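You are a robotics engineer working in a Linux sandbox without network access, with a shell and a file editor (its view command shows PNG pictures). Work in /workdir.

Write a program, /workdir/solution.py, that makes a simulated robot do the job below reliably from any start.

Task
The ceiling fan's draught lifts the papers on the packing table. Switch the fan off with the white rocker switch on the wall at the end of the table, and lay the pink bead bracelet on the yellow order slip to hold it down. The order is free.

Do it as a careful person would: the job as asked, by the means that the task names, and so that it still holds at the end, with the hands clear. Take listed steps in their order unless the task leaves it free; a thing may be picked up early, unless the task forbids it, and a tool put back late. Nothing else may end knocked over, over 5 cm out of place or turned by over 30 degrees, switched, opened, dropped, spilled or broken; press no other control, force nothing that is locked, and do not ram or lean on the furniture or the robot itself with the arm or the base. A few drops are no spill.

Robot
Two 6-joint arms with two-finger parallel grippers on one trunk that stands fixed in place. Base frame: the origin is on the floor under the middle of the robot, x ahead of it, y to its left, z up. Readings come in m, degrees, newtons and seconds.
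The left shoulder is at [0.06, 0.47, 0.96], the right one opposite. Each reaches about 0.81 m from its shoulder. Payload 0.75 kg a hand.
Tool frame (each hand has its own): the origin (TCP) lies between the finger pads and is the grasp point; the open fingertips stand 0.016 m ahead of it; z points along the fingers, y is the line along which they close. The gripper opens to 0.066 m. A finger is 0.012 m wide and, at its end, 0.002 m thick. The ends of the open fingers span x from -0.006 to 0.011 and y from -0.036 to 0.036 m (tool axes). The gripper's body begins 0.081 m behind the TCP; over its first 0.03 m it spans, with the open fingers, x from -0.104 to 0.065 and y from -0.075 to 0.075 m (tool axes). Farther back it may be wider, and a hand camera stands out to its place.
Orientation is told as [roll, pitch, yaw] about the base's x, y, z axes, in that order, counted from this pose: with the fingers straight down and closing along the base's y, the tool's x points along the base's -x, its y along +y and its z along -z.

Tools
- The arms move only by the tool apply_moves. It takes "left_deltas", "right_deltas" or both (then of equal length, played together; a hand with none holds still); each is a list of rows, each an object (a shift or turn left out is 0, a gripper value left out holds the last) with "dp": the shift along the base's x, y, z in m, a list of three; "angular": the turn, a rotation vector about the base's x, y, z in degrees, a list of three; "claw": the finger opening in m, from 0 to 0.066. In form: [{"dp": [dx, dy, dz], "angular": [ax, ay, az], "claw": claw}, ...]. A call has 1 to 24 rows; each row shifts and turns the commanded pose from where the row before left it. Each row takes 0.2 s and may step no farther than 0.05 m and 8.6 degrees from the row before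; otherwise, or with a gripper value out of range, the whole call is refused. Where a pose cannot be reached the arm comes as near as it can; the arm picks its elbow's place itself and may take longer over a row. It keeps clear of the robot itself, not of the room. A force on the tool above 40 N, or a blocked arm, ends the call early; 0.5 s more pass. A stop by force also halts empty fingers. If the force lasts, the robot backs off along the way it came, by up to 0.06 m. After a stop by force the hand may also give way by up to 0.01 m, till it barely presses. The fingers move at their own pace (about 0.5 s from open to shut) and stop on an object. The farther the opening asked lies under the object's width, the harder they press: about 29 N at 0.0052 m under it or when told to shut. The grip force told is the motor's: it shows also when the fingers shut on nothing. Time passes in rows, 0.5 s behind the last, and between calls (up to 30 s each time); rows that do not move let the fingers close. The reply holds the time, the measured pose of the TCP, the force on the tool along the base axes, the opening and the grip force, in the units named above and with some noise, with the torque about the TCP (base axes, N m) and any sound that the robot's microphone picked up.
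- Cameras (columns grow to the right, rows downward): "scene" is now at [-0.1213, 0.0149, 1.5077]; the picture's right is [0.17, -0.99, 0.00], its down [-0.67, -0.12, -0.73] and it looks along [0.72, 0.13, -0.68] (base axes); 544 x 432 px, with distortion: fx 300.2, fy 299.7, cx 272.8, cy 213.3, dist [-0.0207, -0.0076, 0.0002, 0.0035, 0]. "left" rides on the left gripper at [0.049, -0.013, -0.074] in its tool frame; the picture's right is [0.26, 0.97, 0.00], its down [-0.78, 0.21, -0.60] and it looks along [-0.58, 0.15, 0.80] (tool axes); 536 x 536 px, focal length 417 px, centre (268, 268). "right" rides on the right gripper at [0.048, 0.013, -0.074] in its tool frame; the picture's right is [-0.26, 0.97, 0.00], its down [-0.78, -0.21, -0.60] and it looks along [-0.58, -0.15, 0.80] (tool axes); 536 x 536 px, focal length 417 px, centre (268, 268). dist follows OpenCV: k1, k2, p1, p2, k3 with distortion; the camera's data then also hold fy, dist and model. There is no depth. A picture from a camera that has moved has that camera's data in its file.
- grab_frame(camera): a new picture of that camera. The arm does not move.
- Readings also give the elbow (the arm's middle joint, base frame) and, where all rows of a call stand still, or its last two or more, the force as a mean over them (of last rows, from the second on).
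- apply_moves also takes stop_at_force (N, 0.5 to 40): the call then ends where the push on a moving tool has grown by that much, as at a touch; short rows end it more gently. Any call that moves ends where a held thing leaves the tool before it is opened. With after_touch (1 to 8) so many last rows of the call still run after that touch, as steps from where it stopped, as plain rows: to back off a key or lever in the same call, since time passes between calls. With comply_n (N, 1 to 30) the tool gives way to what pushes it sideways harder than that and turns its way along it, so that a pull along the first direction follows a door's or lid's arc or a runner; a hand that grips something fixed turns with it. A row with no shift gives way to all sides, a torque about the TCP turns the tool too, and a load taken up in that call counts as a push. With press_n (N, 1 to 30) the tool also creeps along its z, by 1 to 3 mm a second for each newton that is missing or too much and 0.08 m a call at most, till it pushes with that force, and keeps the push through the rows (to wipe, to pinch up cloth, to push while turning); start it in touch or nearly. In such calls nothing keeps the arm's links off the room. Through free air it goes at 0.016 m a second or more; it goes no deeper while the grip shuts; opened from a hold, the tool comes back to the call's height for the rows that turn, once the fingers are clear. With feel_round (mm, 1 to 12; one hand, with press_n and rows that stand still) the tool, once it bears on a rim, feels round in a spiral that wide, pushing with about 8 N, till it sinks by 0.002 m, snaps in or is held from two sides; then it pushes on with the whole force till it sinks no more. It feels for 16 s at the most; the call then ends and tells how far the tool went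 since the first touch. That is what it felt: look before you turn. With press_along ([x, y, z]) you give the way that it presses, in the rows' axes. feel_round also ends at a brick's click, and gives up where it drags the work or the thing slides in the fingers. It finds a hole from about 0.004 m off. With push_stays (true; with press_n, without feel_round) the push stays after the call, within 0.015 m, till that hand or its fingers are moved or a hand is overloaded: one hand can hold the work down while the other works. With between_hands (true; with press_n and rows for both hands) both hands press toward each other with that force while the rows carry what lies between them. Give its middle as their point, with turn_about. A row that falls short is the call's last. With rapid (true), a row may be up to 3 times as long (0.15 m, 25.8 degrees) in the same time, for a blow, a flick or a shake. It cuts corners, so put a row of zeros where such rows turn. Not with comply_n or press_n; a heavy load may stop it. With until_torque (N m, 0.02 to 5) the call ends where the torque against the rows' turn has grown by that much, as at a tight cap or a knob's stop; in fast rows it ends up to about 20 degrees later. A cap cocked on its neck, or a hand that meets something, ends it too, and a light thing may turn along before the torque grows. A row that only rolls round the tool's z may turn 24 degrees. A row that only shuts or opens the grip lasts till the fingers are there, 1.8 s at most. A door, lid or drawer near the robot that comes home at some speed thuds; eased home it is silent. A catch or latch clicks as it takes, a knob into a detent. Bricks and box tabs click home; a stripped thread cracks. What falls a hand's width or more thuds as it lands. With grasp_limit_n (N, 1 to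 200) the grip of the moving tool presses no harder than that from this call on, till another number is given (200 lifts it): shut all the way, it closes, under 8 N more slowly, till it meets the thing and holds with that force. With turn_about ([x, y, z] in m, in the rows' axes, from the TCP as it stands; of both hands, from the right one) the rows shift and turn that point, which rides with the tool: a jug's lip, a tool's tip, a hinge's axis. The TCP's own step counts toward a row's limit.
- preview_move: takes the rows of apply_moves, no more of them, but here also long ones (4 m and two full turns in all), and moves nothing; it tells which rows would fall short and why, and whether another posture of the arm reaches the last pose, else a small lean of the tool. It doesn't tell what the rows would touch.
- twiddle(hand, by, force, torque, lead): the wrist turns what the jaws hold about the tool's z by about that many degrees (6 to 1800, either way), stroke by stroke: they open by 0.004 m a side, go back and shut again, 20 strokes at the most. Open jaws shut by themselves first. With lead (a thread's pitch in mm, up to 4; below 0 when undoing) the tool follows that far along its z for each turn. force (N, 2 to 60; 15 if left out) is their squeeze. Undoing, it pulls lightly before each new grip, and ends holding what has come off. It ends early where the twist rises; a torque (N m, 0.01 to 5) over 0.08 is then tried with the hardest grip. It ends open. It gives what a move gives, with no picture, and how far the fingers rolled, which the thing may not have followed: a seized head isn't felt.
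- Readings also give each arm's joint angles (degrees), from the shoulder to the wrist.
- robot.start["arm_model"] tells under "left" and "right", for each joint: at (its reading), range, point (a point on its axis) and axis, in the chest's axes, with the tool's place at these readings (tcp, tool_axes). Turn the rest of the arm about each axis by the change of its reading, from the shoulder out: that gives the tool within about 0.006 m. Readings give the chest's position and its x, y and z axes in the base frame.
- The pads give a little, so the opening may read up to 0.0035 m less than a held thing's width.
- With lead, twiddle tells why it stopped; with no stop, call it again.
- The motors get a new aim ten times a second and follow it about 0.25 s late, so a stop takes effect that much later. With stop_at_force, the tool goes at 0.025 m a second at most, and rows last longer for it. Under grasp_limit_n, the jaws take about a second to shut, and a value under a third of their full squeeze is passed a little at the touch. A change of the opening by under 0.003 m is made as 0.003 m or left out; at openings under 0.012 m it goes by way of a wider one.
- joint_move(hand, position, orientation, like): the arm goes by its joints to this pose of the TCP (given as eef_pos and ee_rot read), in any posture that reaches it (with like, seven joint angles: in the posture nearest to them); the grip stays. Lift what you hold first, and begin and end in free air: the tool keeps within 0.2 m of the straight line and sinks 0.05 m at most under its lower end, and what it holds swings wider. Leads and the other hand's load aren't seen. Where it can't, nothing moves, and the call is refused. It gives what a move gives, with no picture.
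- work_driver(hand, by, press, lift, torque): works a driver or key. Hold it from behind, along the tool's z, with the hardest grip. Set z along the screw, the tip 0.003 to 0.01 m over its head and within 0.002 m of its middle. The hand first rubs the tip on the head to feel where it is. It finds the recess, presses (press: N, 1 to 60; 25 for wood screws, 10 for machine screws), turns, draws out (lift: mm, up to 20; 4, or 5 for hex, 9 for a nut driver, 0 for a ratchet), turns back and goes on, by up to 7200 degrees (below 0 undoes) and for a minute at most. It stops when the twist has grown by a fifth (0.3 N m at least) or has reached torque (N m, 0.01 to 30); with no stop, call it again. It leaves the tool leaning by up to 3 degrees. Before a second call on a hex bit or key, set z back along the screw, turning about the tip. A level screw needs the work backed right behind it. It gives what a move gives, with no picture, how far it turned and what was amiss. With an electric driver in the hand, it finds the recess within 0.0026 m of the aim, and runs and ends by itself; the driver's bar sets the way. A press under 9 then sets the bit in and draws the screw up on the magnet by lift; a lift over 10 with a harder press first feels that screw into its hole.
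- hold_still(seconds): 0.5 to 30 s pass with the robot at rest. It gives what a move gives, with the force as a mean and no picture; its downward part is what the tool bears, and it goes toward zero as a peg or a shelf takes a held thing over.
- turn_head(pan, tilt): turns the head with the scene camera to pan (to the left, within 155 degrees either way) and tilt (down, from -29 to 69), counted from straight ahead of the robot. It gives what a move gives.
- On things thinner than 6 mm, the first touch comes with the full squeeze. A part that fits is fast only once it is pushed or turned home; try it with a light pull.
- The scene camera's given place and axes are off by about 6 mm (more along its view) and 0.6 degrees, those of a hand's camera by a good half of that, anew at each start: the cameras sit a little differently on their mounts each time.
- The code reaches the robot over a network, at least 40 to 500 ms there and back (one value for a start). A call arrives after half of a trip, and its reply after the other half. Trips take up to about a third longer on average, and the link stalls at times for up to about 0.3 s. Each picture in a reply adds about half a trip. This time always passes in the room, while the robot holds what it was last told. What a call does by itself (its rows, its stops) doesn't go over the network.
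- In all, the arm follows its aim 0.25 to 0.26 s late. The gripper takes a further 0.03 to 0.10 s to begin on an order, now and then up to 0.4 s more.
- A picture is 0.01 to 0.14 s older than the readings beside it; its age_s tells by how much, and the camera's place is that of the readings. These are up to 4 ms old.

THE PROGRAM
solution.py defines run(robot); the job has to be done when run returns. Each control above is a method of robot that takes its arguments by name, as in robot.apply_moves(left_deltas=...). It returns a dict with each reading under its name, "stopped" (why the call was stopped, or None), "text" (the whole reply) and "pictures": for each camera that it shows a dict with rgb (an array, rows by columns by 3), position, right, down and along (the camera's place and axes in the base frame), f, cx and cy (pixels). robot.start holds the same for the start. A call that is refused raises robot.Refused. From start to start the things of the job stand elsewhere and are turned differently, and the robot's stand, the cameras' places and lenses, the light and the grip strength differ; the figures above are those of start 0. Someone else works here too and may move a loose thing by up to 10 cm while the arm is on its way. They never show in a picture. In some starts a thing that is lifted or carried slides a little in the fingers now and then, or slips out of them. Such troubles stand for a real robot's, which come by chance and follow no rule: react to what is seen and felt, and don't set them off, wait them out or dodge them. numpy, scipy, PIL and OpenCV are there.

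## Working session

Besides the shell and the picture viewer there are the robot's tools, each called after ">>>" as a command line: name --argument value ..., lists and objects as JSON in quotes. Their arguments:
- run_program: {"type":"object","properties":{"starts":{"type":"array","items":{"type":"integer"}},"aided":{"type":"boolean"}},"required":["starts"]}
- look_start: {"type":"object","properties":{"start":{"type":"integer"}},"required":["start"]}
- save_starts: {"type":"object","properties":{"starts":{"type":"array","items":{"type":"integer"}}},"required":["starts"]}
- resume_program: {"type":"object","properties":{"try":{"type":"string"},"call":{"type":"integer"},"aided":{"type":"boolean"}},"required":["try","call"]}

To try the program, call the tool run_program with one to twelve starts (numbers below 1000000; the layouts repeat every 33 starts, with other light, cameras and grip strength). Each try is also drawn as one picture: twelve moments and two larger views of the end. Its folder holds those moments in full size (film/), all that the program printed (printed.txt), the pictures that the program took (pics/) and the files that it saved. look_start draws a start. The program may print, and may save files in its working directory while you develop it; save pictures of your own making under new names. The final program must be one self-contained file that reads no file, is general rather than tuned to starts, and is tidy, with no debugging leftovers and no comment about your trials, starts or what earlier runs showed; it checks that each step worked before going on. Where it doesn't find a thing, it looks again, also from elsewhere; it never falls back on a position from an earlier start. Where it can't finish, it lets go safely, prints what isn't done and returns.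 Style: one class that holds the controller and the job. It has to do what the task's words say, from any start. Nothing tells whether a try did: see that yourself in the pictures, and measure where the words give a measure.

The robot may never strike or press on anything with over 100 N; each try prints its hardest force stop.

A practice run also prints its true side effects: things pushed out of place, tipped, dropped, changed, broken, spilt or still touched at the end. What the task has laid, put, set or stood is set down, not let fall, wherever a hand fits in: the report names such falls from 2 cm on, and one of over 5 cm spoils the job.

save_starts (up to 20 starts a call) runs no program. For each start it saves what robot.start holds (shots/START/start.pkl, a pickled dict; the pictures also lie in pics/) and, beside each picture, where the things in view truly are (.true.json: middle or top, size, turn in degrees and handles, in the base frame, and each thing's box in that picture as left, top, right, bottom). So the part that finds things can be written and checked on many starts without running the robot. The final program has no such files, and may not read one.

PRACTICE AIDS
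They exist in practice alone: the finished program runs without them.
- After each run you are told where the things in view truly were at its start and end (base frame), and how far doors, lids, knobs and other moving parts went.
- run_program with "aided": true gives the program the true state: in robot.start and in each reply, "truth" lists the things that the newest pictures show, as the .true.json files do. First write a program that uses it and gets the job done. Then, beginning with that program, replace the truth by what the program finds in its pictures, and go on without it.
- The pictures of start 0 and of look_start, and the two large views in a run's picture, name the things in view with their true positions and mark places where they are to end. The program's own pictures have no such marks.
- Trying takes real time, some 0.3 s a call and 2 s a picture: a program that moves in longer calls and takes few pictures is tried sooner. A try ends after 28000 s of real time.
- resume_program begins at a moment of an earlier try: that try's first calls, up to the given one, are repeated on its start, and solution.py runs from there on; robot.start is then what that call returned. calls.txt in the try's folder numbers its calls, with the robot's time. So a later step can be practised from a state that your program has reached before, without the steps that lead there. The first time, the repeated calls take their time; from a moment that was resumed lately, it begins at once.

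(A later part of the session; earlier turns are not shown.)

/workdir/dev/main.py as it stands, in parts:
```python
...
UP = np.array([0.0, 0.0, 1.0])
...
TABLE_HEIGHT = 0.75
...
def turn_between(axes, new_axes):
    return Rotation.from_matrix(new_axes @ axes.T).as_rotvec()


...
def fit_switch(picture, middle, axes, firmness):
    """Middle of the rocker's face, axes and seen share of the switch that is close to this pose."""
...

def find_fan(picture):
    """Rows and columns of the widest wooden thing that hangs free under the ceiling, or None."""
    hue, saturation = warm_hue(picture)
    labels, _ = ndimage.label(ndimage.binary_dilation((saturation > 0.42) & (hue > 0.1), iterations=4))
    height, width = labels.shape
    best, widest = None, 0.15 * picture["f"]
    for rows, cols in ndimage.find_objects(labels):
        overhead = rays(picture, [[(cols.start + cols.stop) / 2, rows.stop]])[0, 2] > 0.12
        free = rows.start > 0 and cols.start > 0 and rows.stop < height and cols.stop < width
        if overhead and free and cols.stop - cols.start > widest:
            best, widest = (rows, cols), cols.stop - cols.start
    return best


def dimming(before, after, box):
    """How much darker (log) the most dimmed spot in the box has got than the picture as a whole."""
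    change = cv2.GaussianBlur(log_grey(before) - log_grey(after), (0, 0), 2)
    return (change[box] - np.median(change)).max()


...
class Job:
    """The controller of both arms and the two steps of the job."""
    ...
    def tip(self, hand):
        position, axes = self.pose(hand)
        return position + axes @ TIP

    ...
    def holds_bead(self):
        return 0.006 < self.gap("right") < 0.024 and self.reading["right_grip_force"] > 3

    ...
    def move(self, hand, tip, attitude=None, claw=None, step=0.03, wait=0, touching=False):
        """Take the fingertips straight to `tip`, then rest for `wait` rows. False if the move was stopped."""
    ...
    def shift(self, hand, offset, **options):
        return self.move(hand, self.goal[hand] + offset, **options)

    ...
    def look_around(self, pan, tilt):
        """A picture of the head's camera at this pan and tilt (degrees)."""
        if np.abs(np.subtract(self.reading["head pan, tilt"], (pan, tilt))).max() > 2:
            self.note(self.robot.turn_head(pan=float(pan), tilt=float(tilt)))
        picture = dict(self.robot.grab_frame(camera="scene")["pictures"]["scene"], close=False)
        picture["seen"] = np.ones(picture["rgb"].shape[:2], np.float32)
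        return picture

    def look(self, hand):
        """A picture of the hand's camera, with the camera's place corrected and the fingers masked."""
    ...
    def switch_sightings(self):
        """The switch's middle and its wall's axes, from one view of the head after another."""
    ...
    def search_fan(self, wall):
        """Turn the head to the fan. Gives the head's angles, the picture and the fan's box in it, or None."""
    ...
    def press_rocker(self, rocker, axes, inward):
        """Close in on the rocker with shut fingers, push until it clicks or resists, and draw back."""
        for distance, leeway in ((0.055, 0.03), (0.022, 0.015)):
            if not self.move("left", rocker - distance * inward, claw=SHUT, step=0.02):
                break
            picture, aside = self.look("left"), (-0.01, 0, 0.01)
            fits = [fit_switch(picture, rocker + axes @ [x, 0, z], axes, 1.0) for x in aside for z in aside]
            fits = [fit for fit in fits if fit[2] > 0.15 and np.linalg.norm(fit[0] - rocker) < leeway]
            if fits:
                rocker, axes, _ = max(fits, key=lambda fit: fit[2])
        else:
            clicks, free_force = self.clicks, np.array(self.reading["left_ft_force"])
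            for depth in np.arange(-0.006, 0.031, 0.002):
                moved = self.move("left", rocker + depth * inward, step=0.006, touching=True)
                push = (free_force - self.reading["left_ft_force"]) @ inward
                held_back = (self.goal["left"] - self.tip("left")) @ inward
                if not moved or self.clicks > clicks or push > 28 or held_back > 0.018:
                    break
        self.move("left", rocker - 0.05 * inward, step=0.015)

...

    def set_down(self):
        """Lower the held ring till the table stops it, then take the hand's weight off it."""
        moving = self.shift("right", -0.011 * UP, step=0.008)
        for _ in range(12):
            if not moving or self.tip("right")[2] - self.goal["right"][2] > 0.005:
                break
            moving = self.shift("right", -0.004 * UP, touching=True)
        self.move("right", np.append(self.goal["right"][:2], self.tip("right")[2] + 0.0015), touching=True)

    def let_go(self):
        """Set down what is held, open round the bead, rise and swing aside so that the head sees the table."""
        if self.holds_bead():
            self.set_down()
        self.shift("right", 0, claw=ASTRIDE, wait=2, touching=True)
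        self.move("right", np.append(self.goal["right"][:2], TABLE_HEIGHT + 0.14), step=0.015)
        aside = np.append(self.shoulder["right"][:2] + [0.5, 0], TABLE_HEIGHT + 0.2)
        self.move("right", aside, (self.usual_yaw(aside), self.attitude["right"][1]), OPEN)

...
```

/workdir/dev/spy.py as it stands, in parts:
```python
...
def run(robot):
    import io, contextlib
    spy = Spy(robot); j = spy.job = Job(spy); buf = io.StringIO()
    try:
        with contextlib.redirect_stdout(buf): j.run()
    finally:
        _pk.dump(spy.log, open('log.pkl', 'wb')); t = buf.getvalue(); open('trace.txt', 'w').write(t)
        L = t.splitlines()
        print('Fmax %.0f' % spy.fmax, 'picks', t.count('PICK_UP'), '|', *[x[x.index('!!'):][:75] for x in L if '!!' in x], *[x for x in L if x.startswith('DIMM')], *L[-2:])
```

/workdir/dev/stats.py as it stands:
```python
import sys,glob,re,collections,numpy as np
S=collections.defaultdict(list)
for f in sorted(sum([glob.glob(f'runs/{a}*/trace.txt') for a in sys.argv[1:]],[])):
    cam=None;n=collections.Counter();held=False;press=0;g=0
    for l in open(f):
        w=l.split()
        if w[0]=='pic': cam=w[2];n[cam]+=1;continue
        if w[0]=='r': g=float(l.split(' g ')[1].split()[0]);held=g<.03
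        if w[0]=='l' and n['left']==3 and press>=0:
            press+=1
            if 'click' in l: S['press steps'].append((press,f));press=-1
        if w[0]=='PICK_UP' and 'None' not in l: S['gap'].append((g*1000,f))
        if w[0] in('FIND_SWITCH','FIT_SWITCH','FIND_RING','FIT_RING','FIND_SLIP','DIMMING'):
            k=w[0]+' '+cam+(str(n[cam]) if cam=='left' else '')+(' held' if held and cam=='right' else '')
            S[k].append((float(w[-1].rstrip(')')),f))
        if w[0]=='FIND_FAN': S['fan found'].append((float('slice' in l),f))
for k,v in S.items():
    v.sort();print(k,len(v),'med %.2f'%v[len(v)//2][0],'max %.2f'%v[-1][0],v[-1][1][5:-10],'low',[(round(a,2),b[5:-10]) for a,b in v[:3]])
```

>>> run_program --starts '[8,14,33,35,39,43,46,49]' --aided true

```text
start 8: the program ran to its end; ended at 87 s after 52 calls; force stops 0; side effects: none; picture: runs/011_start8/film.png
truly, at the start (base frame, m): fan wall switch middle [0.63, 0.418, 1.2], slid to -0.0 (shut 0.0, open 0.002); bead bracelet middle [0.39, -0.051, 0.756], turned -136.0 degrees; order slip middle [0.583, -0.166, 0.75], turned -45.0 degrees; hall door middle [0.263, 0.829, 0.999], turned to 0.0 degrees (shut 0.0, open 100.0)
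truly, at the end (base frame, m): fan wall switch middle [0.63, 0.418, 1.2], slid to -0.0 (shut 0.0, open 0.002); bead bracelet middle [0.582, -0.173, 0.757], turned -144.0 degrees; order slip middle [0.583, -0.166, 0.75], turned -45.0 degrees; hall door middle [0.263, 0.829, 0.999], turned to 0.0 degrees (shut 0.0, open 100.0); gift box middle [0.648, 0.191, 1.235], turned -45.0 degrees
truly, parts that move: fan wall switch slides from 0 (shut) to 2 (open) mm: -0 at the start, -0 to 1.3 on the way, -0 at the end; hall door turns from 0 (shut) to 100 (open) degrees: 0 at the start, 0 to 0 on the way, 0 at the end; eyelet press lever turns from 0 (shut) to 50 (open) degrees: -0 at the start, -0 to -0 on the way, -0 at the end; eyelet press ram slides from 0 (shut) to 55 (open) mm: -0 at the start, -0 to -0 on the way, -0 at the end; seal embosser handle turns from 0 (shut) to 18 (open) degrees: -0 at the start, -0 to -0 on the way, -0 at the end
Fmax 27 picks 1 | !!heard: click DIMMING 0.459    r 87.2 [ 294.9 -471.5 1145.6] err [-2.6 -1.3  5.1] F12 g 0.0659 0.1 ([0.582, -0.173, 0.757], 0, -144.0) The bracelet lies on the slip.

start 14: the program ran to its end; ended at 95 s after 59 calls; force stops 0; side effects: none; picture: runs/011_start14/film.png
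truly, at the start (base frame, m): fan wall switch middle [0.701, 0.348, 1.2], slid to -0.0 (shut 0.0, open 0.002); bead bracelet middle [0.471, -0.146, 0.756], turned 109.0 degrees; order slip middle [0.654, -0.237, 0.75], turned -45.0 degrees; hall door middle [0.333, 0.759, 0.999], turned to 0.0 degrees (shut 0.0, open 100.0)
truly, at the end (base frame, m): fan wall switch middle [0.701, 0.348, 1.2], slid to -0.0 (shut 0.0, open 0.002); bead bracelet middle [0.65, -0.24, 0.757], turned 85.0 degrees; order slip middle [0.654, -0.238, 0.75], turned -45.0 degrees; hall door middle [0.333, 0.759, 0.999], turned to 0.0 degrees (shut 0.0, open 100.0)
truly, parts that move: fan wall switch slides from 0 (shut) to 2 (open) mm: -0 at the start, -0 to 1.7 on the way, -0 at the end; hall door turns from 0 (shut) to 100 (open) degrees: 0 at the start, 0 to 0 on the way, 0 at the end; eyelet press lever turns from 0 (shut) to 50 (open) degrees: -0 at the start, -0 to -0 on the way, -0 at the end; eyelet press ram slides from 0 (shut) to 55 (open) mm: -0 at the start, -0 to -0 on the way, -0 at the end; bracelet drawer slides from 0 (shut) to 392 (open) mm: 0 at the start, 0 to 0 on the way, 0 at the end; seal embosser handle turns from 0 (shut) to 18 (open) degrees: -0 at the start, -0 to -0 on the way, -0 at the end
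Fmax 29 picks 1 | !!heard: click DIMMING 0.415    r 95.0 [ 294.8 -471.5 1145.1] err [-3.  -1.3  4.2] F14 g 0.0661 0.0 ([0.65, -0.24, 0.757], 0, 85.0) The bracelet lies on the slip.

start 33: the program ran to its end; ended at 91 s after 63 calls; force stops 0; side effects: none; picture: runs/011_start33/film.png
truly, at the start (base frame, m): fan wall switch middle [0.701, 0.418, 1.2], slid to -0.0 (shut 0.0, open 0.002); bead bracelet middle [0.431, -0.056, 0.756], turned -98.0 degrees; order slip middle [0.654, -0.166, 0.75], turned -45.0 degrees; hall door middle [0.333, 0.829, 0.999], turned to 0.0 degrees (shut 0.0, open 100.0)
truly, at the end (base frame, m): fan wall switch middle [0.701, 0.418, 1.2], slid to -0.0 (shut 0.0, open 0.002); bead bracelet middle [0.656, -0.173, 0.757], turned -92.0 degrees; order slip middle [0.651, -0.173, 0.75], turned -45.0 degrees; hall door middle [0.333, 0.829, 0.999], turned to 0.0 degrees (shut 0.0, open 100.0)
truly, parts that move: fan wall switch slides from 0 (shut) to 2 (open) mm: -0 at the start, -0 to 2 on the way, -0 at the end; hall door turns from 0 (shut) to 100 (open) degrees: 0 at the start, 0 to 0 on the way, 0 at the end; eyelet press lever turns from 0 (shut) to 50 (open) degrees: -0 at the start, -0 to -0 on the way, -0 at the end; eyelet press ram slides from 0 (shut) to 55 (open) mm: -0 at the start, -0 to -0 on the way, -0 at the end; seal embosser handle turns from 0 (shut) to 18 (open) degrees: -0 at the start, -0 to -0 on the way, -0 at the end
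Fmax 28 picks 2 | !!heard: click DIMMING 0.641    r 91.5 [ 297.7 -473.3 1145.2] err [ 0.4 -3.   4.4] F16 g 0.0657 0.1 ([0.656, -0.173, 0.757], 0, -92.0) The bracelet lies on the slip.

start 35: the program ran to its end; ended at 99 s after 66 calls; force stops 0; side effects: none; picture: runs/011_start35/film.png
truly, at the start (base frame, m): fan wall switch middle [0.63, 0.348, 1.2], slid to -0.0 (shut 0.0, open 0.002); bead bracelet middle [0.46, -0.049, 0.756], turned -69.0 degrees; order slip middle [0.583, -0.237, 0.75], turned -45.0 degrees; hall door middle [0.263, 0.759, 0.999], turned to 0.0 degrees (shut 0.0, open 100.0)
truly, at the end (base frame, m): fan wall switch middle [0.63, 0.348, 1.2], slid to -0.0 (shut 0.0, open 0.002); bead bracelet middle [0.582, -0.236, 0.757], turned -91.0 degrees; order slip middle [0.583, -0.236, 0.75], turned -45.0 degrees; hall door middle [0.263, 0.759, 0.999], turned to 0.0 degrees (shut 0.0, open 100.0)
truly, parts that move: fan wall switch slides from 0 (shut) to 2 (open) mm: -0 at the start, -0 to 1.4 on the way, -0 at the end; hall door turns from 0 (shut) to 100 (open) degrees: 0 at the start, 0 to 0 on the way, 0 at the end; eyelet press lever turns from 0 (shut) to 50 (open) degrees: -0 at the start, -0 to -0 on the way, -0 at the end; eyelet press ram slides from 0 (shut) to 55 (open) mm: -0 at the start, -0 to -0 on the way, -0 at the end; seal embosser handle turns from 0 (shut) to 18 (open) degrees: -0 at the start, -0 to -0 on the way, -0 at the end
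Fmax 28 picks 2 | !!heard: click DIMMING 0.352    r 98.8 [ 294.8 -470.6 1145.8] err [-3.  -0.4  4.4] F9 g 0.0657 0.0 ([0.582, -0.236, 0.757], 0, -91.0) The bracelet lies on the slip.

start 39: the program ran to its end; ended at 112 s after 62 calls; force stops 0; side effects: none; picture: runs/011_start39/film.png
truly, at the start (base frame, m): fan wall switch middle [0.595, 0.383, 1.2], slid to -0.0 (shut 0.0, open 0.002); bead bracelet middle [0.396, -0.033, 0.756], turned -3.0 degrees; order slip middle [0.548, -0.202, 0.75], turned -45.0 degrees; hall door middle [0.227, 0.794, 0.999], turned to 0.0 degrees (shut 0.0, open 100.0)
truly, at the end (base frame, m): fan wall switch middle [0.595, 0.383, 1.2], slid to -0.0 (shut 0.0, open 0.002); bead bracelet middle [0.552, -0.201, 0.757], turned -25.0 degrees; order slip middle [0.548, -0.201, 0.75], turned -45.0 degrees; hall door middle [0.227, 0.794, 0.999], turned to 0.0 degrees (shut 0.0, open 100.0)
truly, parts that move: fan wall switch slides from 0 (shut) to 2 (open) mm: -0 at the start, -0 to 2.5 on the way, -0 at the end; hall door turns from 0 (shut) to 100 (open) degrees: 0 at the start, 0 to 0 on the way, 0 at the end; eyelet press lever turns from 0 (shut) to 50 (open) degrees: -0 at the start, -0 to -0 on the way, -0 at the end; eyelet press ram slides from 0 (shut) to 55 (open) mm: -0 at the start, -0 to -0 on the way, -0 at the end; seal embosser handle turns from 0 (shut) to 18 (open) degrees: -0 at the start, -0 to -0 on the way, -0 at the end
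Fmax 29 picks 2 | !!heard: click DIMMING 0.562    r 111.8 [ 298.1 -473.  1149.5] err [ 0.4 -3.5  8.5] F9 g 0.0658 0.0 ([0.552, -0.201, 0.757], 0, -25.0) The bracelet lies on the slip.

start 43: the program ran to its end; ended at 99 s after 66 calls; force stops 0; side effects: none; picture: runs/011_start43/film.png
truly, at the start (base frame, m): fan wall switch middle [0.701, 0.348, 1.2], slid to -0.0 (shut 0.0, open 0.002); bead bracelet middle [0.479, -0.095, 0.756], turned 52.0 degrees; order slip middle [0.654, -0.237, 0.75], turned -45.0 degrees; hall door middle [0.333, 0.759, 0.999], turned to 0.0 degrees (shut 0.0, open 100.0)
truly, at the end (base frame, m): fan wall switch middle [0.701, 0.348, 1.2], slid to -0.0 (shut 0.0, open 0.002); bead bracelet middle [0.647, -0.239, 0.757], turned 27.0 degrees; order slip middle [0.654, -0.237, 0.75], turned -45.0 degrees; hall door middle [0.333, 0.759, 0.999], turned to 0.0 degrees (shut 0.0, open 100.0)
truly, parts that move: fan wall switch slides from 0 (shut) to 2 (open) mm: -0 at the start, -0 to 1.3 on the way, -0 at the end; hall door turns from 0 (shut) to 100 (open) degrees: 0 at the start, 0 to 0 on the way, 0 at the end; eyelet press lever turns from 0 (shut) to 50 (open) degrees: -0 at the start, -0 to -0 on the way, -0 at the end; eyelet press ram slides from 0 (shut) to 55 (open) mm: -0 at the start, -0 to -0 on the way, -0 at the end; bracelet drawer slides from 0 (shut) to 392 (open) mm: 0 at the start, 0 to 0 on the way, 0 at the end; seal embosser handle turns from 0 (shut) to 18 (open) degrees: -0 at the start, -0 to -0 on the way, -0 at the end
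Fmax 34 picks 2 | !!heard: click DIMMING 0.465    r 99.0 [ 293.  -472.9 1142.9] err [-4.7 -3.6  2.5] F15 g 0.0658 0.0 ([0.647, -0.239, 0.757], 0, 27.0) The bracelet lies on the slip.

start 46: the program ran to its end; ended at 90 s after 57 calls; force stops 0; side effects: none; picture: runs/011_start46/film.png
truly, at the start (base frame, m): fan wall switch middle [0.666, 0.383, 1.2], slid to -0.0 (shut 0.0, open 0.002); bead bracelet middle [0.494, 0.012, 0.756], turned -8.0 degrees; order slip middle [0.619, -0.202, 0.75], turned -45.0 degrees; hall door middle [0.298, 0.794, 0.999], turned to 0.0 degrees (shut 0.0, open 100.0)
truly, at the end (base frame, m): fan wall switch middle [0.666, 0.383, 1.2], slid to -0.0 (shut 0.0, open 0.002); bead bracelet middle [0.621, -0.2, 0.757], turned -30.0 degrees; order slip middle [0.616, -0.203, 0.75], turned -45.0 degrees; hall door middle [0.298, 0.794, 0.999], turned to 0.0 degrees (shut 0.0, open 100.0)
truly, parts that move: fan wall switch slides from 0 (shut) to 2 (open) mm: -0 at the start, -0 to 1.6 on the way, -0 at the end; hall door turns from 0 (shut) to 100 (open) degrees: 0 at the start, 0 to 0 on the way, 0 at the end; eyelet press lever turns from 0 (shut) to 50 (open) degrees: -0 at the start, -0 to -0 on the way, -0 at the end; eyelet press ram slides from 0 (shut) to 55 (open) mm: -0 at the start, -0 to -0 on the way, -0 at the end; seal embosser handle turns from 0 (shut) to 18 (open) degrees: -0 at the start, -0 to -0 on the way, -0 at the end
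Fmax 33 picks 1 | !!heard: click DIMMING 0.488    r 90.1 [ 296.6 -473.3 1146.8] err [-0.9 -2.9  5.5] F14 g 0.066 0.1 ([0.621, -0.2, 0.757], 0, -30.0) The bracelet lies on the slip.

start 49: the program ran to its end; ended at 78 s after 54 calls; force stops 0; side effects: none; picture: runs/011_start49/film.png
truly, at the start (base frame, m): fan wall switch middle [0.63, 0.418, 1.2], slid to -0.0 (shut 0.0, open 0.002); bead bracelet middle [0.472, 0.045, 0.756], turned 37.0 degrees; order slip middle [0.583, -0.166, 0.75], turned -45.0 degrees; hall door middle [0.263, 0.829, 0.999], turned to 0.0 degrees (shut 0.0, open 100.0)
truly, at the end (base frame, m): fan wall switch middle [0.63, 0.418, 1.2], slid to -0.0 (shut 0.0, open 0.002); bead bracelet middle [0.584, -0.168, 0.757], turned 34.0 degrees; order slip middle [0.583, -0.168, 0.75], turned -45.0 degrees; hall door middle [0.263, 0.829, 0.999], turned to 0.0 degrees (shut 0.0, open 100.0); gift box middle [0.648, 0.191, 1.235], turned -45.0 degrees
truly, parts that move: fan wall switch slides from 0 (shut) to 2 (open) mm: -0 at the start, -0 to 1.2 on the way, -0 at the end; hall door turns from 0 (shut) to 100 (open) degrees: 0 at the start, 0 to 0 on the way, 0 at the end; eyelet press lever turns from 0 (shut) to 50 (open) degrees: -0 at the start, -0 to -0 on the way, -0 at the end; eyelet press ram slides from 0 (shut) to 55 (open) mm: -0 at the start, -0 to -0 on the way, -0 at the end; seal embosser handle turns from 0 (shut) to 18 (open) degrees: -0 at the start, -0 to -0 on the way, -0 at the end
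Fmax 30 picks 1 | !!heard: click DIMMING 0.600    r 78.2 [ 297.4 -473.3 1145.1] err [-0.  -3.3  4.6] F15 g 0.0657 0.1 ([0.584, -0.168, 0.757], 0, 34.0) The bracelet lies on the slip.
```

```bash
cd /workdir; python3 dev/stats.py 011; sed -i "s/\*L\[-2:\])/*[x for x in L if x.startswith(('The ','Not '))])/" dev/spy.py; sed '/DIMMING/,$d' runs/011_start39/trace.txt | grep -v pic | cut -c1-120;  sed -n '/PLAN_ROUTE/,$p' runs/011_start14/trace.txt | grep -v "FIND_RING\|pic" | cut -c1-130 | head -16; tac runs/011_start33/trace.txt | sed '/CARRY/q' | tac | cut -c1-130 | head -12
```

```text
FIND_SWITCH scene 8 med 0.57 max 0.66 011_start8 low [(0.53, '011_start14'), (0.56, '011_start33'), (0.56, '011_start35')]
fan found 8 med 1.00 max 1.00 011_start8 low [(1.0, '011_start14'), (1.0, '011_start33'), (1.0, '011_start35')]
FIND_SWITCH left1 8 med 0.65 max 0.71 011_start8 low [(0.54, '011_start14'), (0.59, '011_start46'), (0.61, '011_start39')]
FIT_SWITCH left1 8 med 1.00 max 1.00 011_start8 low [(0.92, '011_start14'), (1.0, '011_start33'), (1.0, '011_start35')]
FIT_SWITCH left2 72 med 0.38 max 0.57 011_start35 low [(0.15, '011_start14'), (0.15, '011_start14'), (0.18, '011_start14')]
FIT_SWITCH left3 72 med 0.23 max 0.45 011_start8 low [(0.11, '011_start33'), (0.12, '011_start33'), (0.12, '011_start8')]
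press steps 8 med 6.00 max 6.00 011_start49 low [(5, '011_start35'), (5, '011_start39'), (5, '011_start8')]
DIMMING scene 8 med 0.49 max 0.64 011_start33 low [(0.35, '011_start35'), (0.41, '011_start14'), (0.46, '011_start8')]
FIND_RING scene 20 med 0.93 max 1.00 011_start33 low [(0.6, '011_start43'), (0.68, '011_start46'), (0.69, '011_start35')]
FIND_SLIP scene 20 med 0.88 max 0.96 011_start39 low [(0.58, '011_start33'), (0.61, '011_start43'), (0.66, '011_start49')]
FIND_RING right 35 med 0.63 max 0.84 011_start46 low [(0.28, '011_start43'), (0.29, '011_start39'), (0.41, '011_start35')]
FIT_RING right 35 med 0.62 max 1.00 011_start46 low [(0.31, '011_start43'), (0.33, '011_start39'), (0.45, '011_start35')]
gap 8 med 10.90 max 11.40 011_start43 low [(10.8, '011_start33'), (10.8, '011_start8'), (10.9, '011_start35')]
FIND_RING right held 13 med 0.43 max 0.52 011_start33 low [(0.32, '011_start43'), (0.32, '011_start35'), (0.34, '011_start35')]
FIT_RING right held 13 med 0.32 max 0.38 011_start8 low [(0.17, '011_start43'), (0.19, '011_start35'), (0.2, '011_start35')]
FIND_SLIP right held 13 med 0.42 max 0.61 011_start8 low [(0.22, '011_start35'), (0.23, '011_start35'), (0.26, '011_start35')]
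FIND_SWITCH ([ 601.2  390.1 1204.6] 0.658)
FIND_FAN (slice(185, 219, None) slice(314, 368, None))
   l 10.8 [ 486.3  317.9 1135.5] err [-2.9  4.1 -1.6] F12 g 0.0659 0.0 -0.0
FIND_SWITCH ([ 597.9  413.5 1182.4] 0.608)
FIT_SWITCH ([ 595.1  411.1 1181.6] up[1.9 3.4]yaw-41 1.000)
   l 13.6 [ 557.1  368.8 1180.4] err [ 0.5 -3.1 -1.2] F15 g 0.0 26.2 -0.0
FIT_SWITCH ([ 584.4  420.2 1171.2] up[12.3 15.7]yaw-53 0.339)
FIT_SWITCH ([ 584.   419.8 1186.7] up[2.5 4. ]yaw-51 0.268)
FIT_SWITCH ([ 584.9  421.8 1188.4] up[-13.8 -16.8]yaw-55 0.205)
FIT_SWITCH ([ 596.   403.8 1177.2] up[1.7 3.5]yaw-40 0.312)
FIT_SWITCH ([ 596.6  404.7 1186.6] up[1.9 4.1]yaw-41 0.411)
FIT_SWITCH ([ 596.2  404.4 1186.7] up[1.5 3.6]yaw-41 0.393)
FIT_SWITCH ([ 596.6  404.4 1179. ] up[1.5 3.7]yaw-41 0.357)
FIT_SWITCH ([ 596.7  404.6 1186.6] up[1.9 3.8]yaw-41 0.411)
FIT_SWITCH ([ 596.3  404.5 1186.5] up[1.7 4.1]yaw-41 0.402)
   l 15.9 [ 580.4  388.1 1186.2] err [-0.8 -0.9 -0.4] F14 g 0.0 26.0 -0.0
FIT_SWITCH ([ 575.9  406.5 1179.4] up[2.  4.4]yaw-51 0.161)
FIT_SWITCH ([ 583.1  417.7 1187.8] up[1.6 3.4]yaw-56 0.214)
FIT_SWITCH ([ 579.7  410.6 1185.8] up[-17.8 -24.6]yaw-41 0.188)
FIT_SWITCH ([ 596.   402.5 1181.3] up[1.5 4.1]yaw-42 0.304)
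FIT_SWITCH ([ 596.3  403.1 1188.5] up[1.6 4.4]yaw-42 0.375)
FIT_SWITCH ([ 597.6  404.  1188.8] up[0.5 1.6]yaw-44 0.312)
FIT_SWITCH ([ 575.7  373.6 1179.7] up[-14.1 -18.4]yaw-15 0.134)
FIT_SWITCH ([ 574.4  374.3 1185.5] up[-3.9 -3.7]yaw-6 0.152)
FIT_SWITCH ([ 590.6  393.2 1180.8] up[-23.7 -32.2]yaw-35 0.286)
   l 18.6 [ 592.5  398.9 1186.9] err [ 0.4  0.1 -1.6] F15 g 0.0 25.8 -0.0
   l 19.9 [ 593.8  400.5 1188.2] err [ 0.3  0.2 -0.3] F13 g 0.0 25.9 -0.0
   l 21.1 [ 596.4  401.8 1188. ] err [ 1.5  0.1 -0.5] F17 g 0.0 25.9 0.0
   l 22.4 [ 597.2  401.9 1188.2] err [ 0.9 -1.3 -0.3] F17 g 0.0 25.8 0.0008
   l 23.7 [ 598.6  402.9 1188.2] err [ 0.9 -1.7 -0.3] F18 g 0.0 25.8 0.0025 !!heard: click
   l 25.6 [ 560.1  369.4 1184.5] err [-1.2  2.  -4. ] F19 g 0.0 25.0 -0.0
PLAN_ROUTE ([  47.9 -114.1   -0. ] [ 132.1 -156.8   -0. ])
   r 45.9 [ 472.9 -178.9  815. ] err [-4.6 -2.2 -2.5] F5 g 0.0661 0.0 ([0.471, -0.146, 0.756], 0, 109.0)
   r 47.3 [ 472.9 -180.   814.4] err [-4.7 -3.3 -3. ] F4 g 0.0338 0.1 ([0.471, -0.146, 0.756], 0, 109.0)
   r 48.9 [ 476.  -178.1  781.6] err [-0.5 -1.3 -0.8] F7 g 0.0338 0.0 ([0.471, -0.146, 0.756], 0, 109.0)
FIT_RING ([ 472.1 -143.2  751. ] up[-0.5  1.6]yaw20 0.726)
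   r 50.7 [ 475.  -173.   763.3] err [-0.4  1.1  0.5] F15 g 0.0338 0.1 ([0.471, -0.146, 0.756], 0, 109.0)
FIT_RING ([ 471.8 -142.1  751.1] up[-0.1  1. ]yaw20 0.649)
   r 52.8 [ 475.4 -171.4  751.4] err [0.3 1.5 4.6] F18 g 0.0346 0.7 ([0.471, -0.146, 0.756], 0, 109.0)
   r 54.8 [ 477.5 -170.9  751.2] err [2.4 2.  4.3] F11 g 0.0144 23.7 ([0.473, -0.143, 0.756], 0, 108.0)
   r 56.8 [ 476.4 -168.3  751.5] err [1.3 4.6 4.6] F3 g 0.0331 0.1 ([0.473, -0.143, 0.756], 0, 108.0)
   r 58.2 [ 482.6 -171.6  762.5] err [-0.5  0.7 -0.4] F10 g 0.0334 0.1 ([0.473, -0.143, 0.756], 0, 108.0)
FIT_RING ([ 473.6 -139.3  751.1] up[0.5 1.5]yaw19 0.583)
   r 60.3 [ 484.3 -171.   751.2] err [-0.5 -1.6  4.2] F26 g 0.0342 1.2 ([0.473, -0.143, 0.756], 0, 108.0)
   r 62.2 [ 487.5 -173.6  750.6] err [ 2.6 -4.1  3.6] F20 g 0.011 23.9 ([0.484, -0.147, 0.758], 3, 92.0)
PICK_UP [ 473.6 -139.3  751.1]
   r 63.8 [ 485.7 -175.5  774.3] err [-1.8 -1.9 -1.3] F15 g 0.011 23.8 ([0.482, -0.148, 0.781], 2, 93.0)
CARRY None
   r 72.3 [ 664.  -197.3  767.3] err [ 1.4 -3.   1.1] F28 g 0.0108 32.9 ([0.657, -0.171, 0.772], 2, -92.0)
   r 73.3 [ 665.8 -195.8  765.5] err [ 3.3 -1.5  3.3] F11 g 0.0108 33.1 ([0.658, -0.169, 0.77], 2, -92.0)
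   r 74.3 [ 666.1 -195.5  762.8] err [ 3.6 -1.1  4.5] F6 g 0.0108 32.9 ([0.659, -0.169, 0.767], 3, -92.0)
   r 75.3 [ 666.3 -195.5  758.2] err [ 3.8 -1.1  3.9] F7 g 0.0108 33.3 ([0.659, -0.169, 0.763], 3, -92.0)
   r 76.3 [ 666.2 -195.8  754. ] err [ 3.7 -1.4  3.7] F5 g 0.0108 33.3 ([0.659, -0.169, 0.759], 3, -92.0)
   r 77.3 [ 666.9 -195.3  753.6] err [ 4.4 -0.9  7.3] F17 g 0.0108 32.5 ([0.66, -0.169, 0.758], 3, -92.0)
   r 78.3 [ 663.9 -196.9  753.6] err [ 1.3 -2.6 -1.5] F9 g 0.0108 32.7 ([0.657, -0.17, 0.758], 2, -92.0)
SET_DOWN None
   r 79.9 [ 663.3 -196.2  754.3] err [ 0.8 -1.9 -0.8] F18 g 0.0338 0.2 ([0.656, -0.172, 0.757], 0, -92.0)
   r 82.5 [ 664.3 -196.8  881.5] err [ 1.8 -2.5 -8.5] F10 g 0.0338 0.0 ([0.656, -0.173, 0.757], 0, -92.0)
   r 85.5 [ 567.  -471.1  964. ] err [ 7.2 -1.1 14. ] F20 g 0.0657 0.0 ([0.656, -0.173, 0.757], 0, -92.0)
```

```bash
cd /workdir; python3 - <<'E'
s=open('dev/main.py').read()
def between(a,b,new):
    global s
    i=s.index(a);j=s.index(b,i);s=s[:i]+new+s[j:]
def rep(a,b):
    global s
    assert s.count(a)==1,a
    s=s.replace(a,b)
between('''            picture, aside = self.look("left")''','''        else:
            clicks,''','''            rocker, axes = follow_switch(self.look("left"), rocker, axes, leeway)
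''')
rep('''def find_fan(picture):''','''def follow_switch(picture, middle, axes, leeway):
    """The best fitting pose of the partly hidden switch within `leeway` of this one, else this one."""
    best, aside = (middle, axes, 0.15), (-0.01, 0, 0.01)
    for start in [middle + axes @ [across, 0, up] for across in aside for up in aside]:
        fit = fit_switch(picture, start, axes, 2.0)
        alike = np.linalg.norm(fit[0] - middle) < leeway and np.linalg.norm(turn_between(axes, fit[1])) < 0.1
        if alike and fit[2] > best[2]:
            best = fit
    return best[:2]


def find_fan(picture):''')
between('    def set_down(self):','    def let_go(','''    def set_down(self):
        """Lower the held ring till the table stops it, then take the hand's weight off it."""
        sinking = self.shift("right", -0.011 * UP, step=0.008)
        while sinking and self.goal["right"][2] > TABLE_HEIGHT - 0.04:
            before = self.tip("right")[2]
            moved = self.shift("right", -0.004 * UP, touching=True)
            after = self.tip("right")[2]
            sinking = moved and (before - after > 0.001 or after - self.goal["right"][2] < 0.005)
        self.move("right", np.append(self.goal["right"][:2], self.tip("right")[2] + 0.003), touching=True)

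''')
open('dev/main.py','w').write(s)
E
cat > dev/awkward.py <<'E'

# ---- development: first put the ring somewhere awkward
_PL = [(-.035,-.03), (-.06,.055), (-.105,.235), (.03,-.04), (-.081,.074), (-.065,.135), (-.13,-.08), (.03,.035)]
_k = int(abs(hash(0)))
_tr = Job.transfer
def _transfer(self, ring, slip, clutter):
    global find_slip
    if getattr(self, 'placed', False): return _tr(self, ring, slip, clutter)
    key = {(431,-56):0,(462,-107):1,(436,-57):2,(460,-49):3,(457,-57):4,(439,-112):5,(396,-33):6,(431,-67):7}[self.key]
    real = find_slip; find_slip = lambda p, near, *a: (near, 0, 0)
    _tr(self, ring, slip + [*_PL[key], 0], clutter); find_slip = real
    self.placed = self.holds_bead(); print('AWKWARD', _PL[key], self.placed)
Job.transfer = _transfer
def _nofan(self):
    self.key = tuple(round(v * 1000) for v in self.robot.T['bead bracelet']['centre'][:2])
    sw, wall = next(self.switch_sightings()); view, lit, box = self.search_fan(wall); dimming(lit, self.look_around(*view), box)
    self.look_around(28, 24); dimming(lit, self.look_around(*view), box)
Job.switch_fan_off = _nofan
E
cat dev/main.py dev/spy.py dev/awkward.py > solution.py
```

```text
(no output)
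```

>>> run_program --starts '[66,67,68,69,70,71,72,73]' --aided true

```text
start 66: the program ran to its end; ended at 113 s after 76 calls; force stops 0; side effects: none; picture: runs/012_start66/film.png
truly, at the start (base frame, m): fan wall switch middle [0.701, 0.418, 1.2], slid to -0.0 (shut 0.0, open 0.002); bead bracelet middle [0.431, -0.056, 0.756], turned -98.0 degrees; order slip middle [0.654, -0.166, 0.75], turned -45.0 degrees; hall door middle [0.333, 0.829, 0.999], turned to 0.0 degrees (shut 0.0, open 100.0)
truly, at the end (base frame, m): fan wall switch middle [0.701, 0.418, 1.2], slid to -0.0 (shut 0.0, open 0.002); bead bracelet middle [0.654, -0.166, 0.757], turned -92.0 degrees; order slip middle [0.654, -0.166, 0.75], turned -45.0 degrees; hall door middle [0.333, 0.829, 0.999], turned to 0.0 degrees (shut 0.0, open 100.0)
truly, parts that move: fan wall switch slides from 0 (shut) to 2 (open) mm: -0 at the start, -0 to -0 on the way, -0 at the end; hall door turns from 0 (shut) to 100 (open) degrees: 0 at the start, 0 to 0 on the way, 0 at the end; eyelet press lever turns from 0 (shut) to 50 (open) degrees: -0 at the start, -0 to -0 on the way, -0 at the end; eyelet press ram slides from 0 (shut) to 55 (open) mm: -0 at the start, -0 to -0 on the way, -0 at the end; seal embosser handle turns from 0 (shut) to 18 (open) degrees: -0 at the start, -0 to -0 on the way, -0 at the end
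Fmax 32 picks 2 | DIMMING 0.013 DIMMING 0.055 Not done: the fan is not switched off. The bracelet lies on the slip.

start 67: the program ran to its end; ended at 119 s after 78 calls; force stops 0; side effects: none; picture: runs/012_start67/film.png
truly, at the start (base frame, m): fan wall switch middle [0.701, 0.348, 1.2], slid to -0.0 (shut 0.0, open 0.002); bead bracelet middle [0.462, -0.107, 0.756], turned 141.0 degrees; order slip middle [0.654, -0.237, 0.75], turned -45.0 degrees; hall door middle [0.333, 0.759, 0.999], turned to 0.0 degrees (shut 0.0, open 100.0)
truly, at the end (base frame, m): fan wall switch middle [0.701, 0.348, 1.2], slid to -0.0 (shut 0.0, open 0.002); bead bracelet middle [0.651, -0.236, 0.757], turned 145.0 degrees; order slip middle [0.654, -0.235, 0.75], turned -45.0 degrees; hall door middle [0.333, 0.759, 0.999], turned to 0.0 degrees (shut 0.0, open 100.0)
truly, parts that move: fan wall switch slides from 0 (shut) to 2 (open) mm: -0 at the start, -0 to -0 on the way, -0 at the end; hall door turns from 0 (shut) to 100 (open) degrees: 0 at the start, 0 to 0 on the way, 0 at the end; eyelet press lever turns from 0 (shut) to 50 (open) degrees: -0 at the start, -0 to -0 on the way, -0 at the end; eyelet press ram slides from 0 (shut) to 55 (open) mm: -0 at the start, -0 to -0 on the way, -0 at the end; bracelet drawer slides from 0 (shut) to 392 (open) mm: 0 at the start, 0 to 0 on the way, 0 at the end; seal embosser handle turns from 0 (shut) to 18 (open) degrees: -0 at the start, -0 to -0 on the way, -0 at the end
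Fmax 33 picks 2 | DIMMING 0.010 DIMMING 0.080 Not done: the fan is not switched off. The bracelet lies on the slip.

start 68: the program ran to its end; ended at 117 s after 78 calls; force stops 0; side effects: none; picture: runs/012_start68/film.png
truly, at the start (base frame, m): fan wall switch middle [0.63, 0.348, 1.2], slid to -0.0 (shut 0.0, open 0.002); bead bracelet middle [0.46, -0.049, 0.756], turned -69.0 degrees; order slip middle [0.583, -0.237, 0.75], turned -45.0 degrees; hall door middle [0.263, 0.759, 0.999], turned to 0.0 degrees (shut 0.0, open 100.0)
truly, at the end (base frame, m): fan wall switch middle [0.63, 0.348, 1.2], slid to -0.0 (shut 0.0, open 0.002); bead bracelet middle [0.587, -0.232, 0.757], turned -90.0 degrees; order slip middle [0.587, -0.234, 0.75], turned -45.0 degrees; hall door middle [0.263, 0.759, 0.999], turned to 0.0 degrees (shut 0.0, open 100.0)
truly, parts that move: fan wall switch slides from 0 (shut) to 2 (open) mm: -0 at the start, -0 to -0 on the way, -0 at the end; hall door turns from 0 (shut) to 100 (open) degrees: 0 at the start, 0 to 0 on the way, 0 at the end; eyelet press lever turns from 0 (shut) to 50 (open) degrees: -0 at the start, -0 to -0 on the way, -0 at the end; eyelet press ram slides from 0 (shut) to 55 (open) mm: -0 at the start, -0 to -0 on the way, -0 at the end; seal embosser handle turns from 0 (shut) to 18 (open) degrees: -0 at the start, -0 to -0 on the way, -0 at the end
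Fmax 27 picks 2 | DIMMING 0.013 DIMMING 0.088 Not done: the fan is not switched off. The bracelet lies on the slip.

start 69: the program ran to its end; ended at 143 s after 88 calls; force stops 0; side effects: none; picture: runs/012_start69/film.png
truly, at the start (base frame, m): fan wall switch middle [0.701, 0.418, 1.2], slid to -0.0 (shut 0.0, open 0.002); bead bracelet middle [0.436, -0.057, 0.756], turned 136.0 degrees; order slip middle [0.654, -0.166, 0.75], turned -45.0 degrees; hall door middle [0.333, 0.829, 0.999], turned to 0.0 degrees (shut 0.0, open 100.0)
truly, at the end (base frame, m): fan wall switch middle [0.701, 0.418, 1.2], slid to -0.0 (shut 0.0, open 0.002); bead bracelet middle [0.647, -0.157, 0.757], turned 86.0 degrees; order slip middle [0.654, -0.166, 0.75], turned -45.0 degrees; hall door middle [0.333, 0.829, 0.999], turned to 0.0 degrees (shut 0.0, open 100.0)
truly, parts that move: fan wall switch slides from 0 (shut) to 2 (open) mm: -0 at the start, -0 to -0 on the way, -0 at the end; hall door turns from 0 (shut) to 100 (open) degrees: 0 at the start, 0 to 0 on the way, 0 at the end; eyelet press lever turns from 0 (shut) to 50 (open) degrees: -0 at the start, -0 to -0 on the way, -0 at the end; eyelet press ram slides from 0 (shut) to 55 (open) mm: -0 at the start, -0 to -0 on the way, -0 at the end; seal embosser handle turns from 0 (shut) to 18 (open) degrees: -0 at the start, -0 to -0 on the way, -0 at the end
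Fmax 37 picks 3 | !!right hand out of reach, approached as far as the arm can: row 3 (row 3:  !!right hand out of reach, approached as far as the arm can: row 1 (row 1:  !!right hand out of reach, approached as far as the arm can: row 1 (row 1:  !!stopped in row 2 (right hand): the held thing left the tool; the commande DIMMING 0.007 DIMMING 0.083 Not done: the fan is not switched off. The bracelet lies on the slip.

start 70: the program ran to its end; ended at 106 s after 78 calls; force stops 0; side effects: none; picture: runs/012_start70/film.png
truly, at the start (base frame, m): fan wall switch middle [0.63, 0.348, 1.2], slid to -0.0 (shut 0.0, open 0.002); bead bracelet middle [0.457, -0.057, 0.756], turned 160.0 degrees; order slip middle [0.583, -0.237, 0.75], turned -45.0 degrees; hall door middle [0.263, 0.759, 0.999], turned to 0.0 degrees (shut 0.0, open 100.0)
truly, at the end (base frame, m): fan wall switch middle [0.63, 0.348, 1.2], slid to -0.0 (shut 0.0, open 0.002); bead bracelet middle [0.583, -0.236, 0.757], turned 148.0 degrees; order slip middle [0.583, -0.237, 0.75], turned -45.0 degrees; hall door middle [0.263, 0.759, 0.999], turned to 0.0 degrees (shut 0.0, open 100.0)
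truly, parts that move: fan wall switch slides from 0 (shut) to 2 (open) mm: -0 at the start, -0 to -0 on the way, -0 at the end; hall door turns from 0 (shut) to 100 (open) degrees: 0 at the start, 0 to 0 on the way, 0 at the end; eyelet press lever turns from 0 (shut) to 50 (open) degrees: -0 at the start, -0 to -0 on the way, -0 at the end; eyelet press ram slides from 0 (shut) to 55 (open) mm: -0 at the start, -0 to -0 on the way, -0 at the end; seal embosser handle turns from 0 (shut) to 18 (open) degrees: -0 at the start, -0 to -0 on the way, -0 at the end
Fmax 27 picks 2 | DIMMING 0.017 DIMMING 0.168 Not done: the fan is not switched off. The bracelet lies on the slip.

start 71: the program ran to its end; ended at 129 s after 92 calls; force stops 0; side effects: none; picture: runs/012_start71/film.png
truly, at the start (base frame, m): fan wall switch middle [0.701, 0.348, 1.2], slid to -0.0 (shut 0.0, open 0.002); bead bracelet middle [0.439, -0.112, 0.756], turned 20.0 degrees; order slip middle [0.654, -0.237, 0.75], turned -45.0 degrees; hall door middle [0.333, 0.759, 0.999], turned to 0.0 degrees (shut 0.0, open 100.0)
truly, at the end (base frame, m): fan wall switch middle [0.701, 0.348, 1.2], slid to -0.0 (shut 0.0, open 0.002); bead bracelet middle [0.649, -0.241, 0.757], turned 26.0 degrees; order slip middle [0.655, -0.239, 0.75], turned -44.0 degrees; hall door middle [0.333, 0.759, 0.999], turned to 0.0 degrees (shut 0.0, open 100.0)
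truly, parts that move: fan wall switch slides from 0 (shut) to 2 (open) mm: -0 at the start, -0 to -0 on the way, -0 at the end; hall door turns from 0 (shut) to 100 (open) degrees: 0 at the start, 0 to 0 on the way, 0 at the end; eyelet press lever turns from 0 (shut) to 50 (open) degrees: -0 at the start, -0 to -0 on the way, -0 at the end; eyelet press ram slides from 0 (shut) to 55 (open) mm: -0 at the start, -0 to -0 on the way, -0 at the end; bracelet drawer slides from 0 (shut) to 392 (open) mm: 0 at the start, 0 to 0 on the way, 0 at the end; seal embosser handle turns from 0 (shut) to 18 (open) degrees: -0 at the start, -0 to -0 on the way, -0 at the end
Fmax 32 picks 3 | !!stopped in row 5 (right hand): the held thing left the tool; the commande DIMMING 0.004 DIMMING 0.092 Not done: the fan is not switched off. The bracelet lies on the slip.

start 72: the program ran to its end; ended at 113 s after 75 calls; force stops 0; side effects: none; picture: runs/012_start72/film.png
truly, at the start (base frame, m): fan wall switch middle [0.595, 0.383, 1.2], slid to -0.0 (shut 0.0, open 0.002); bead bracelet middle [0.396, -0.033, 0.756], turned -3.0 degrees; order slip middle [0.548, -0.202, 0.75], turned -45.0 degrees; hall door middle [0.227, 0.794, 0.999], turned to 0.0 degrees (shut 0.0, open 100.0)
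truly, at the end (base frame, m): fan wall switch middle [0.595, 0.383, 1.2], slid to -0.0 (shut 0.0, open 0.002); bead bracelet middle [0.547, -0.206, 0.757], turned -26.0 degrees; order slip middle [0.548, -0.202, 0.75], turned -45.0 degrees; hall door middle [0.227, 0.794, 0.999], turned to 0.0 degrees (shut 0.0, open 100.0)
truly, parts that move: fan wall switch slides from 0 (shut) to 2 (open) mm: -0 at the start, -0 to -0 on the way, -0 at the end; hall door turns from 0 (shut) to 100 (open) degrees: 0 at the start, 0 to 0 on the way, 0 at the end; eyelet press lever turns from 0 (shut) to 50 (open) degrees: -0 at the start, -0 to -0 on the way, -0 at the end; eyelet press ram slides from 0 (shut) to 55 (open) mm: -0 at the start, -0 to -0 on the way, -0 at the end; seal embosser handle turns from 0 (shut) to 18 (open) degrees: -0 at the start, -0 to -0 on the way, -0 at the end
Fmax 24 picks 2 | DIMMING 0.020 DIMMING 0.028 Not done: the fan is not switched off. The bracelet lies on the slip.

start 73: the program ran to its end; ended at 158 s after 105 calls; force stops 1, the hardest at 40 N; side effects: hang tag was pushed out of place; picture: runs/012_start73/film.png
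truly, at the start (base frame, m): fan wall switch middle [0.701, 0.418, 1.2], slid to -0.0 (shut 0.0, open 0.002); bead bracelet middle [0.431, -0.067, 0.756], turned -154.0 degrees; order slip middle [0.654, -0.166, 0.75], turned -45.0 degrees; hall door middle [0.333, 0.829, 0.999], turned to 0.0 degrees (shut 0.0, open 100.0)
truly, at the end (base frame, m): fan wall switch middle [0.701, 0.418, 1.2], slid to -0.0 (shut 0.0, open 0.002); bead bracelet middle [0.653, -0.162, 0.757], turned 152.0 degrees; order slip middle [0.653, -0.167, 0.75], turned -45.0 degrees; hall door middle [0.333, 0.829, 0.999], turned to 0.0 degrees (shut 0.0, open 100.0)
truly, parts that move: fan wall switch slides from 0 (shut) to 2 (open) mm: -0 at the start, -0 to -0 on the way, -0 at the end; hall door turns from 0 (shut) to 100 (open) degrees: 0 at the start, 0 to 0 on the way, 0 at the end; eyelet press lever turns from 0 (shut) to 50 (open) degrees: -0 at the start, -0 to -0 on the way, -0 at the end; eyelet press ram slides from 0 (shut) to 55 (open) mm: -0 at the start, -0 to -0 on the way, -0 at the end; seal embosser handle turns from 0 (shut) to 18 (open) degrees: -0 at the start, -0 to -0 on the way, -0 at the end
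Fmax 34 picks 3 | !!right hand out of reach, approached as far as the arm can: row 3 (row 3:  !!stopped in row 1 (right hand): the force on the tool passed its limit at  DIMMING 0.016 DIMMING 0.042 Not done: the fan is not switched off. The bracelet lies on the slip.
```

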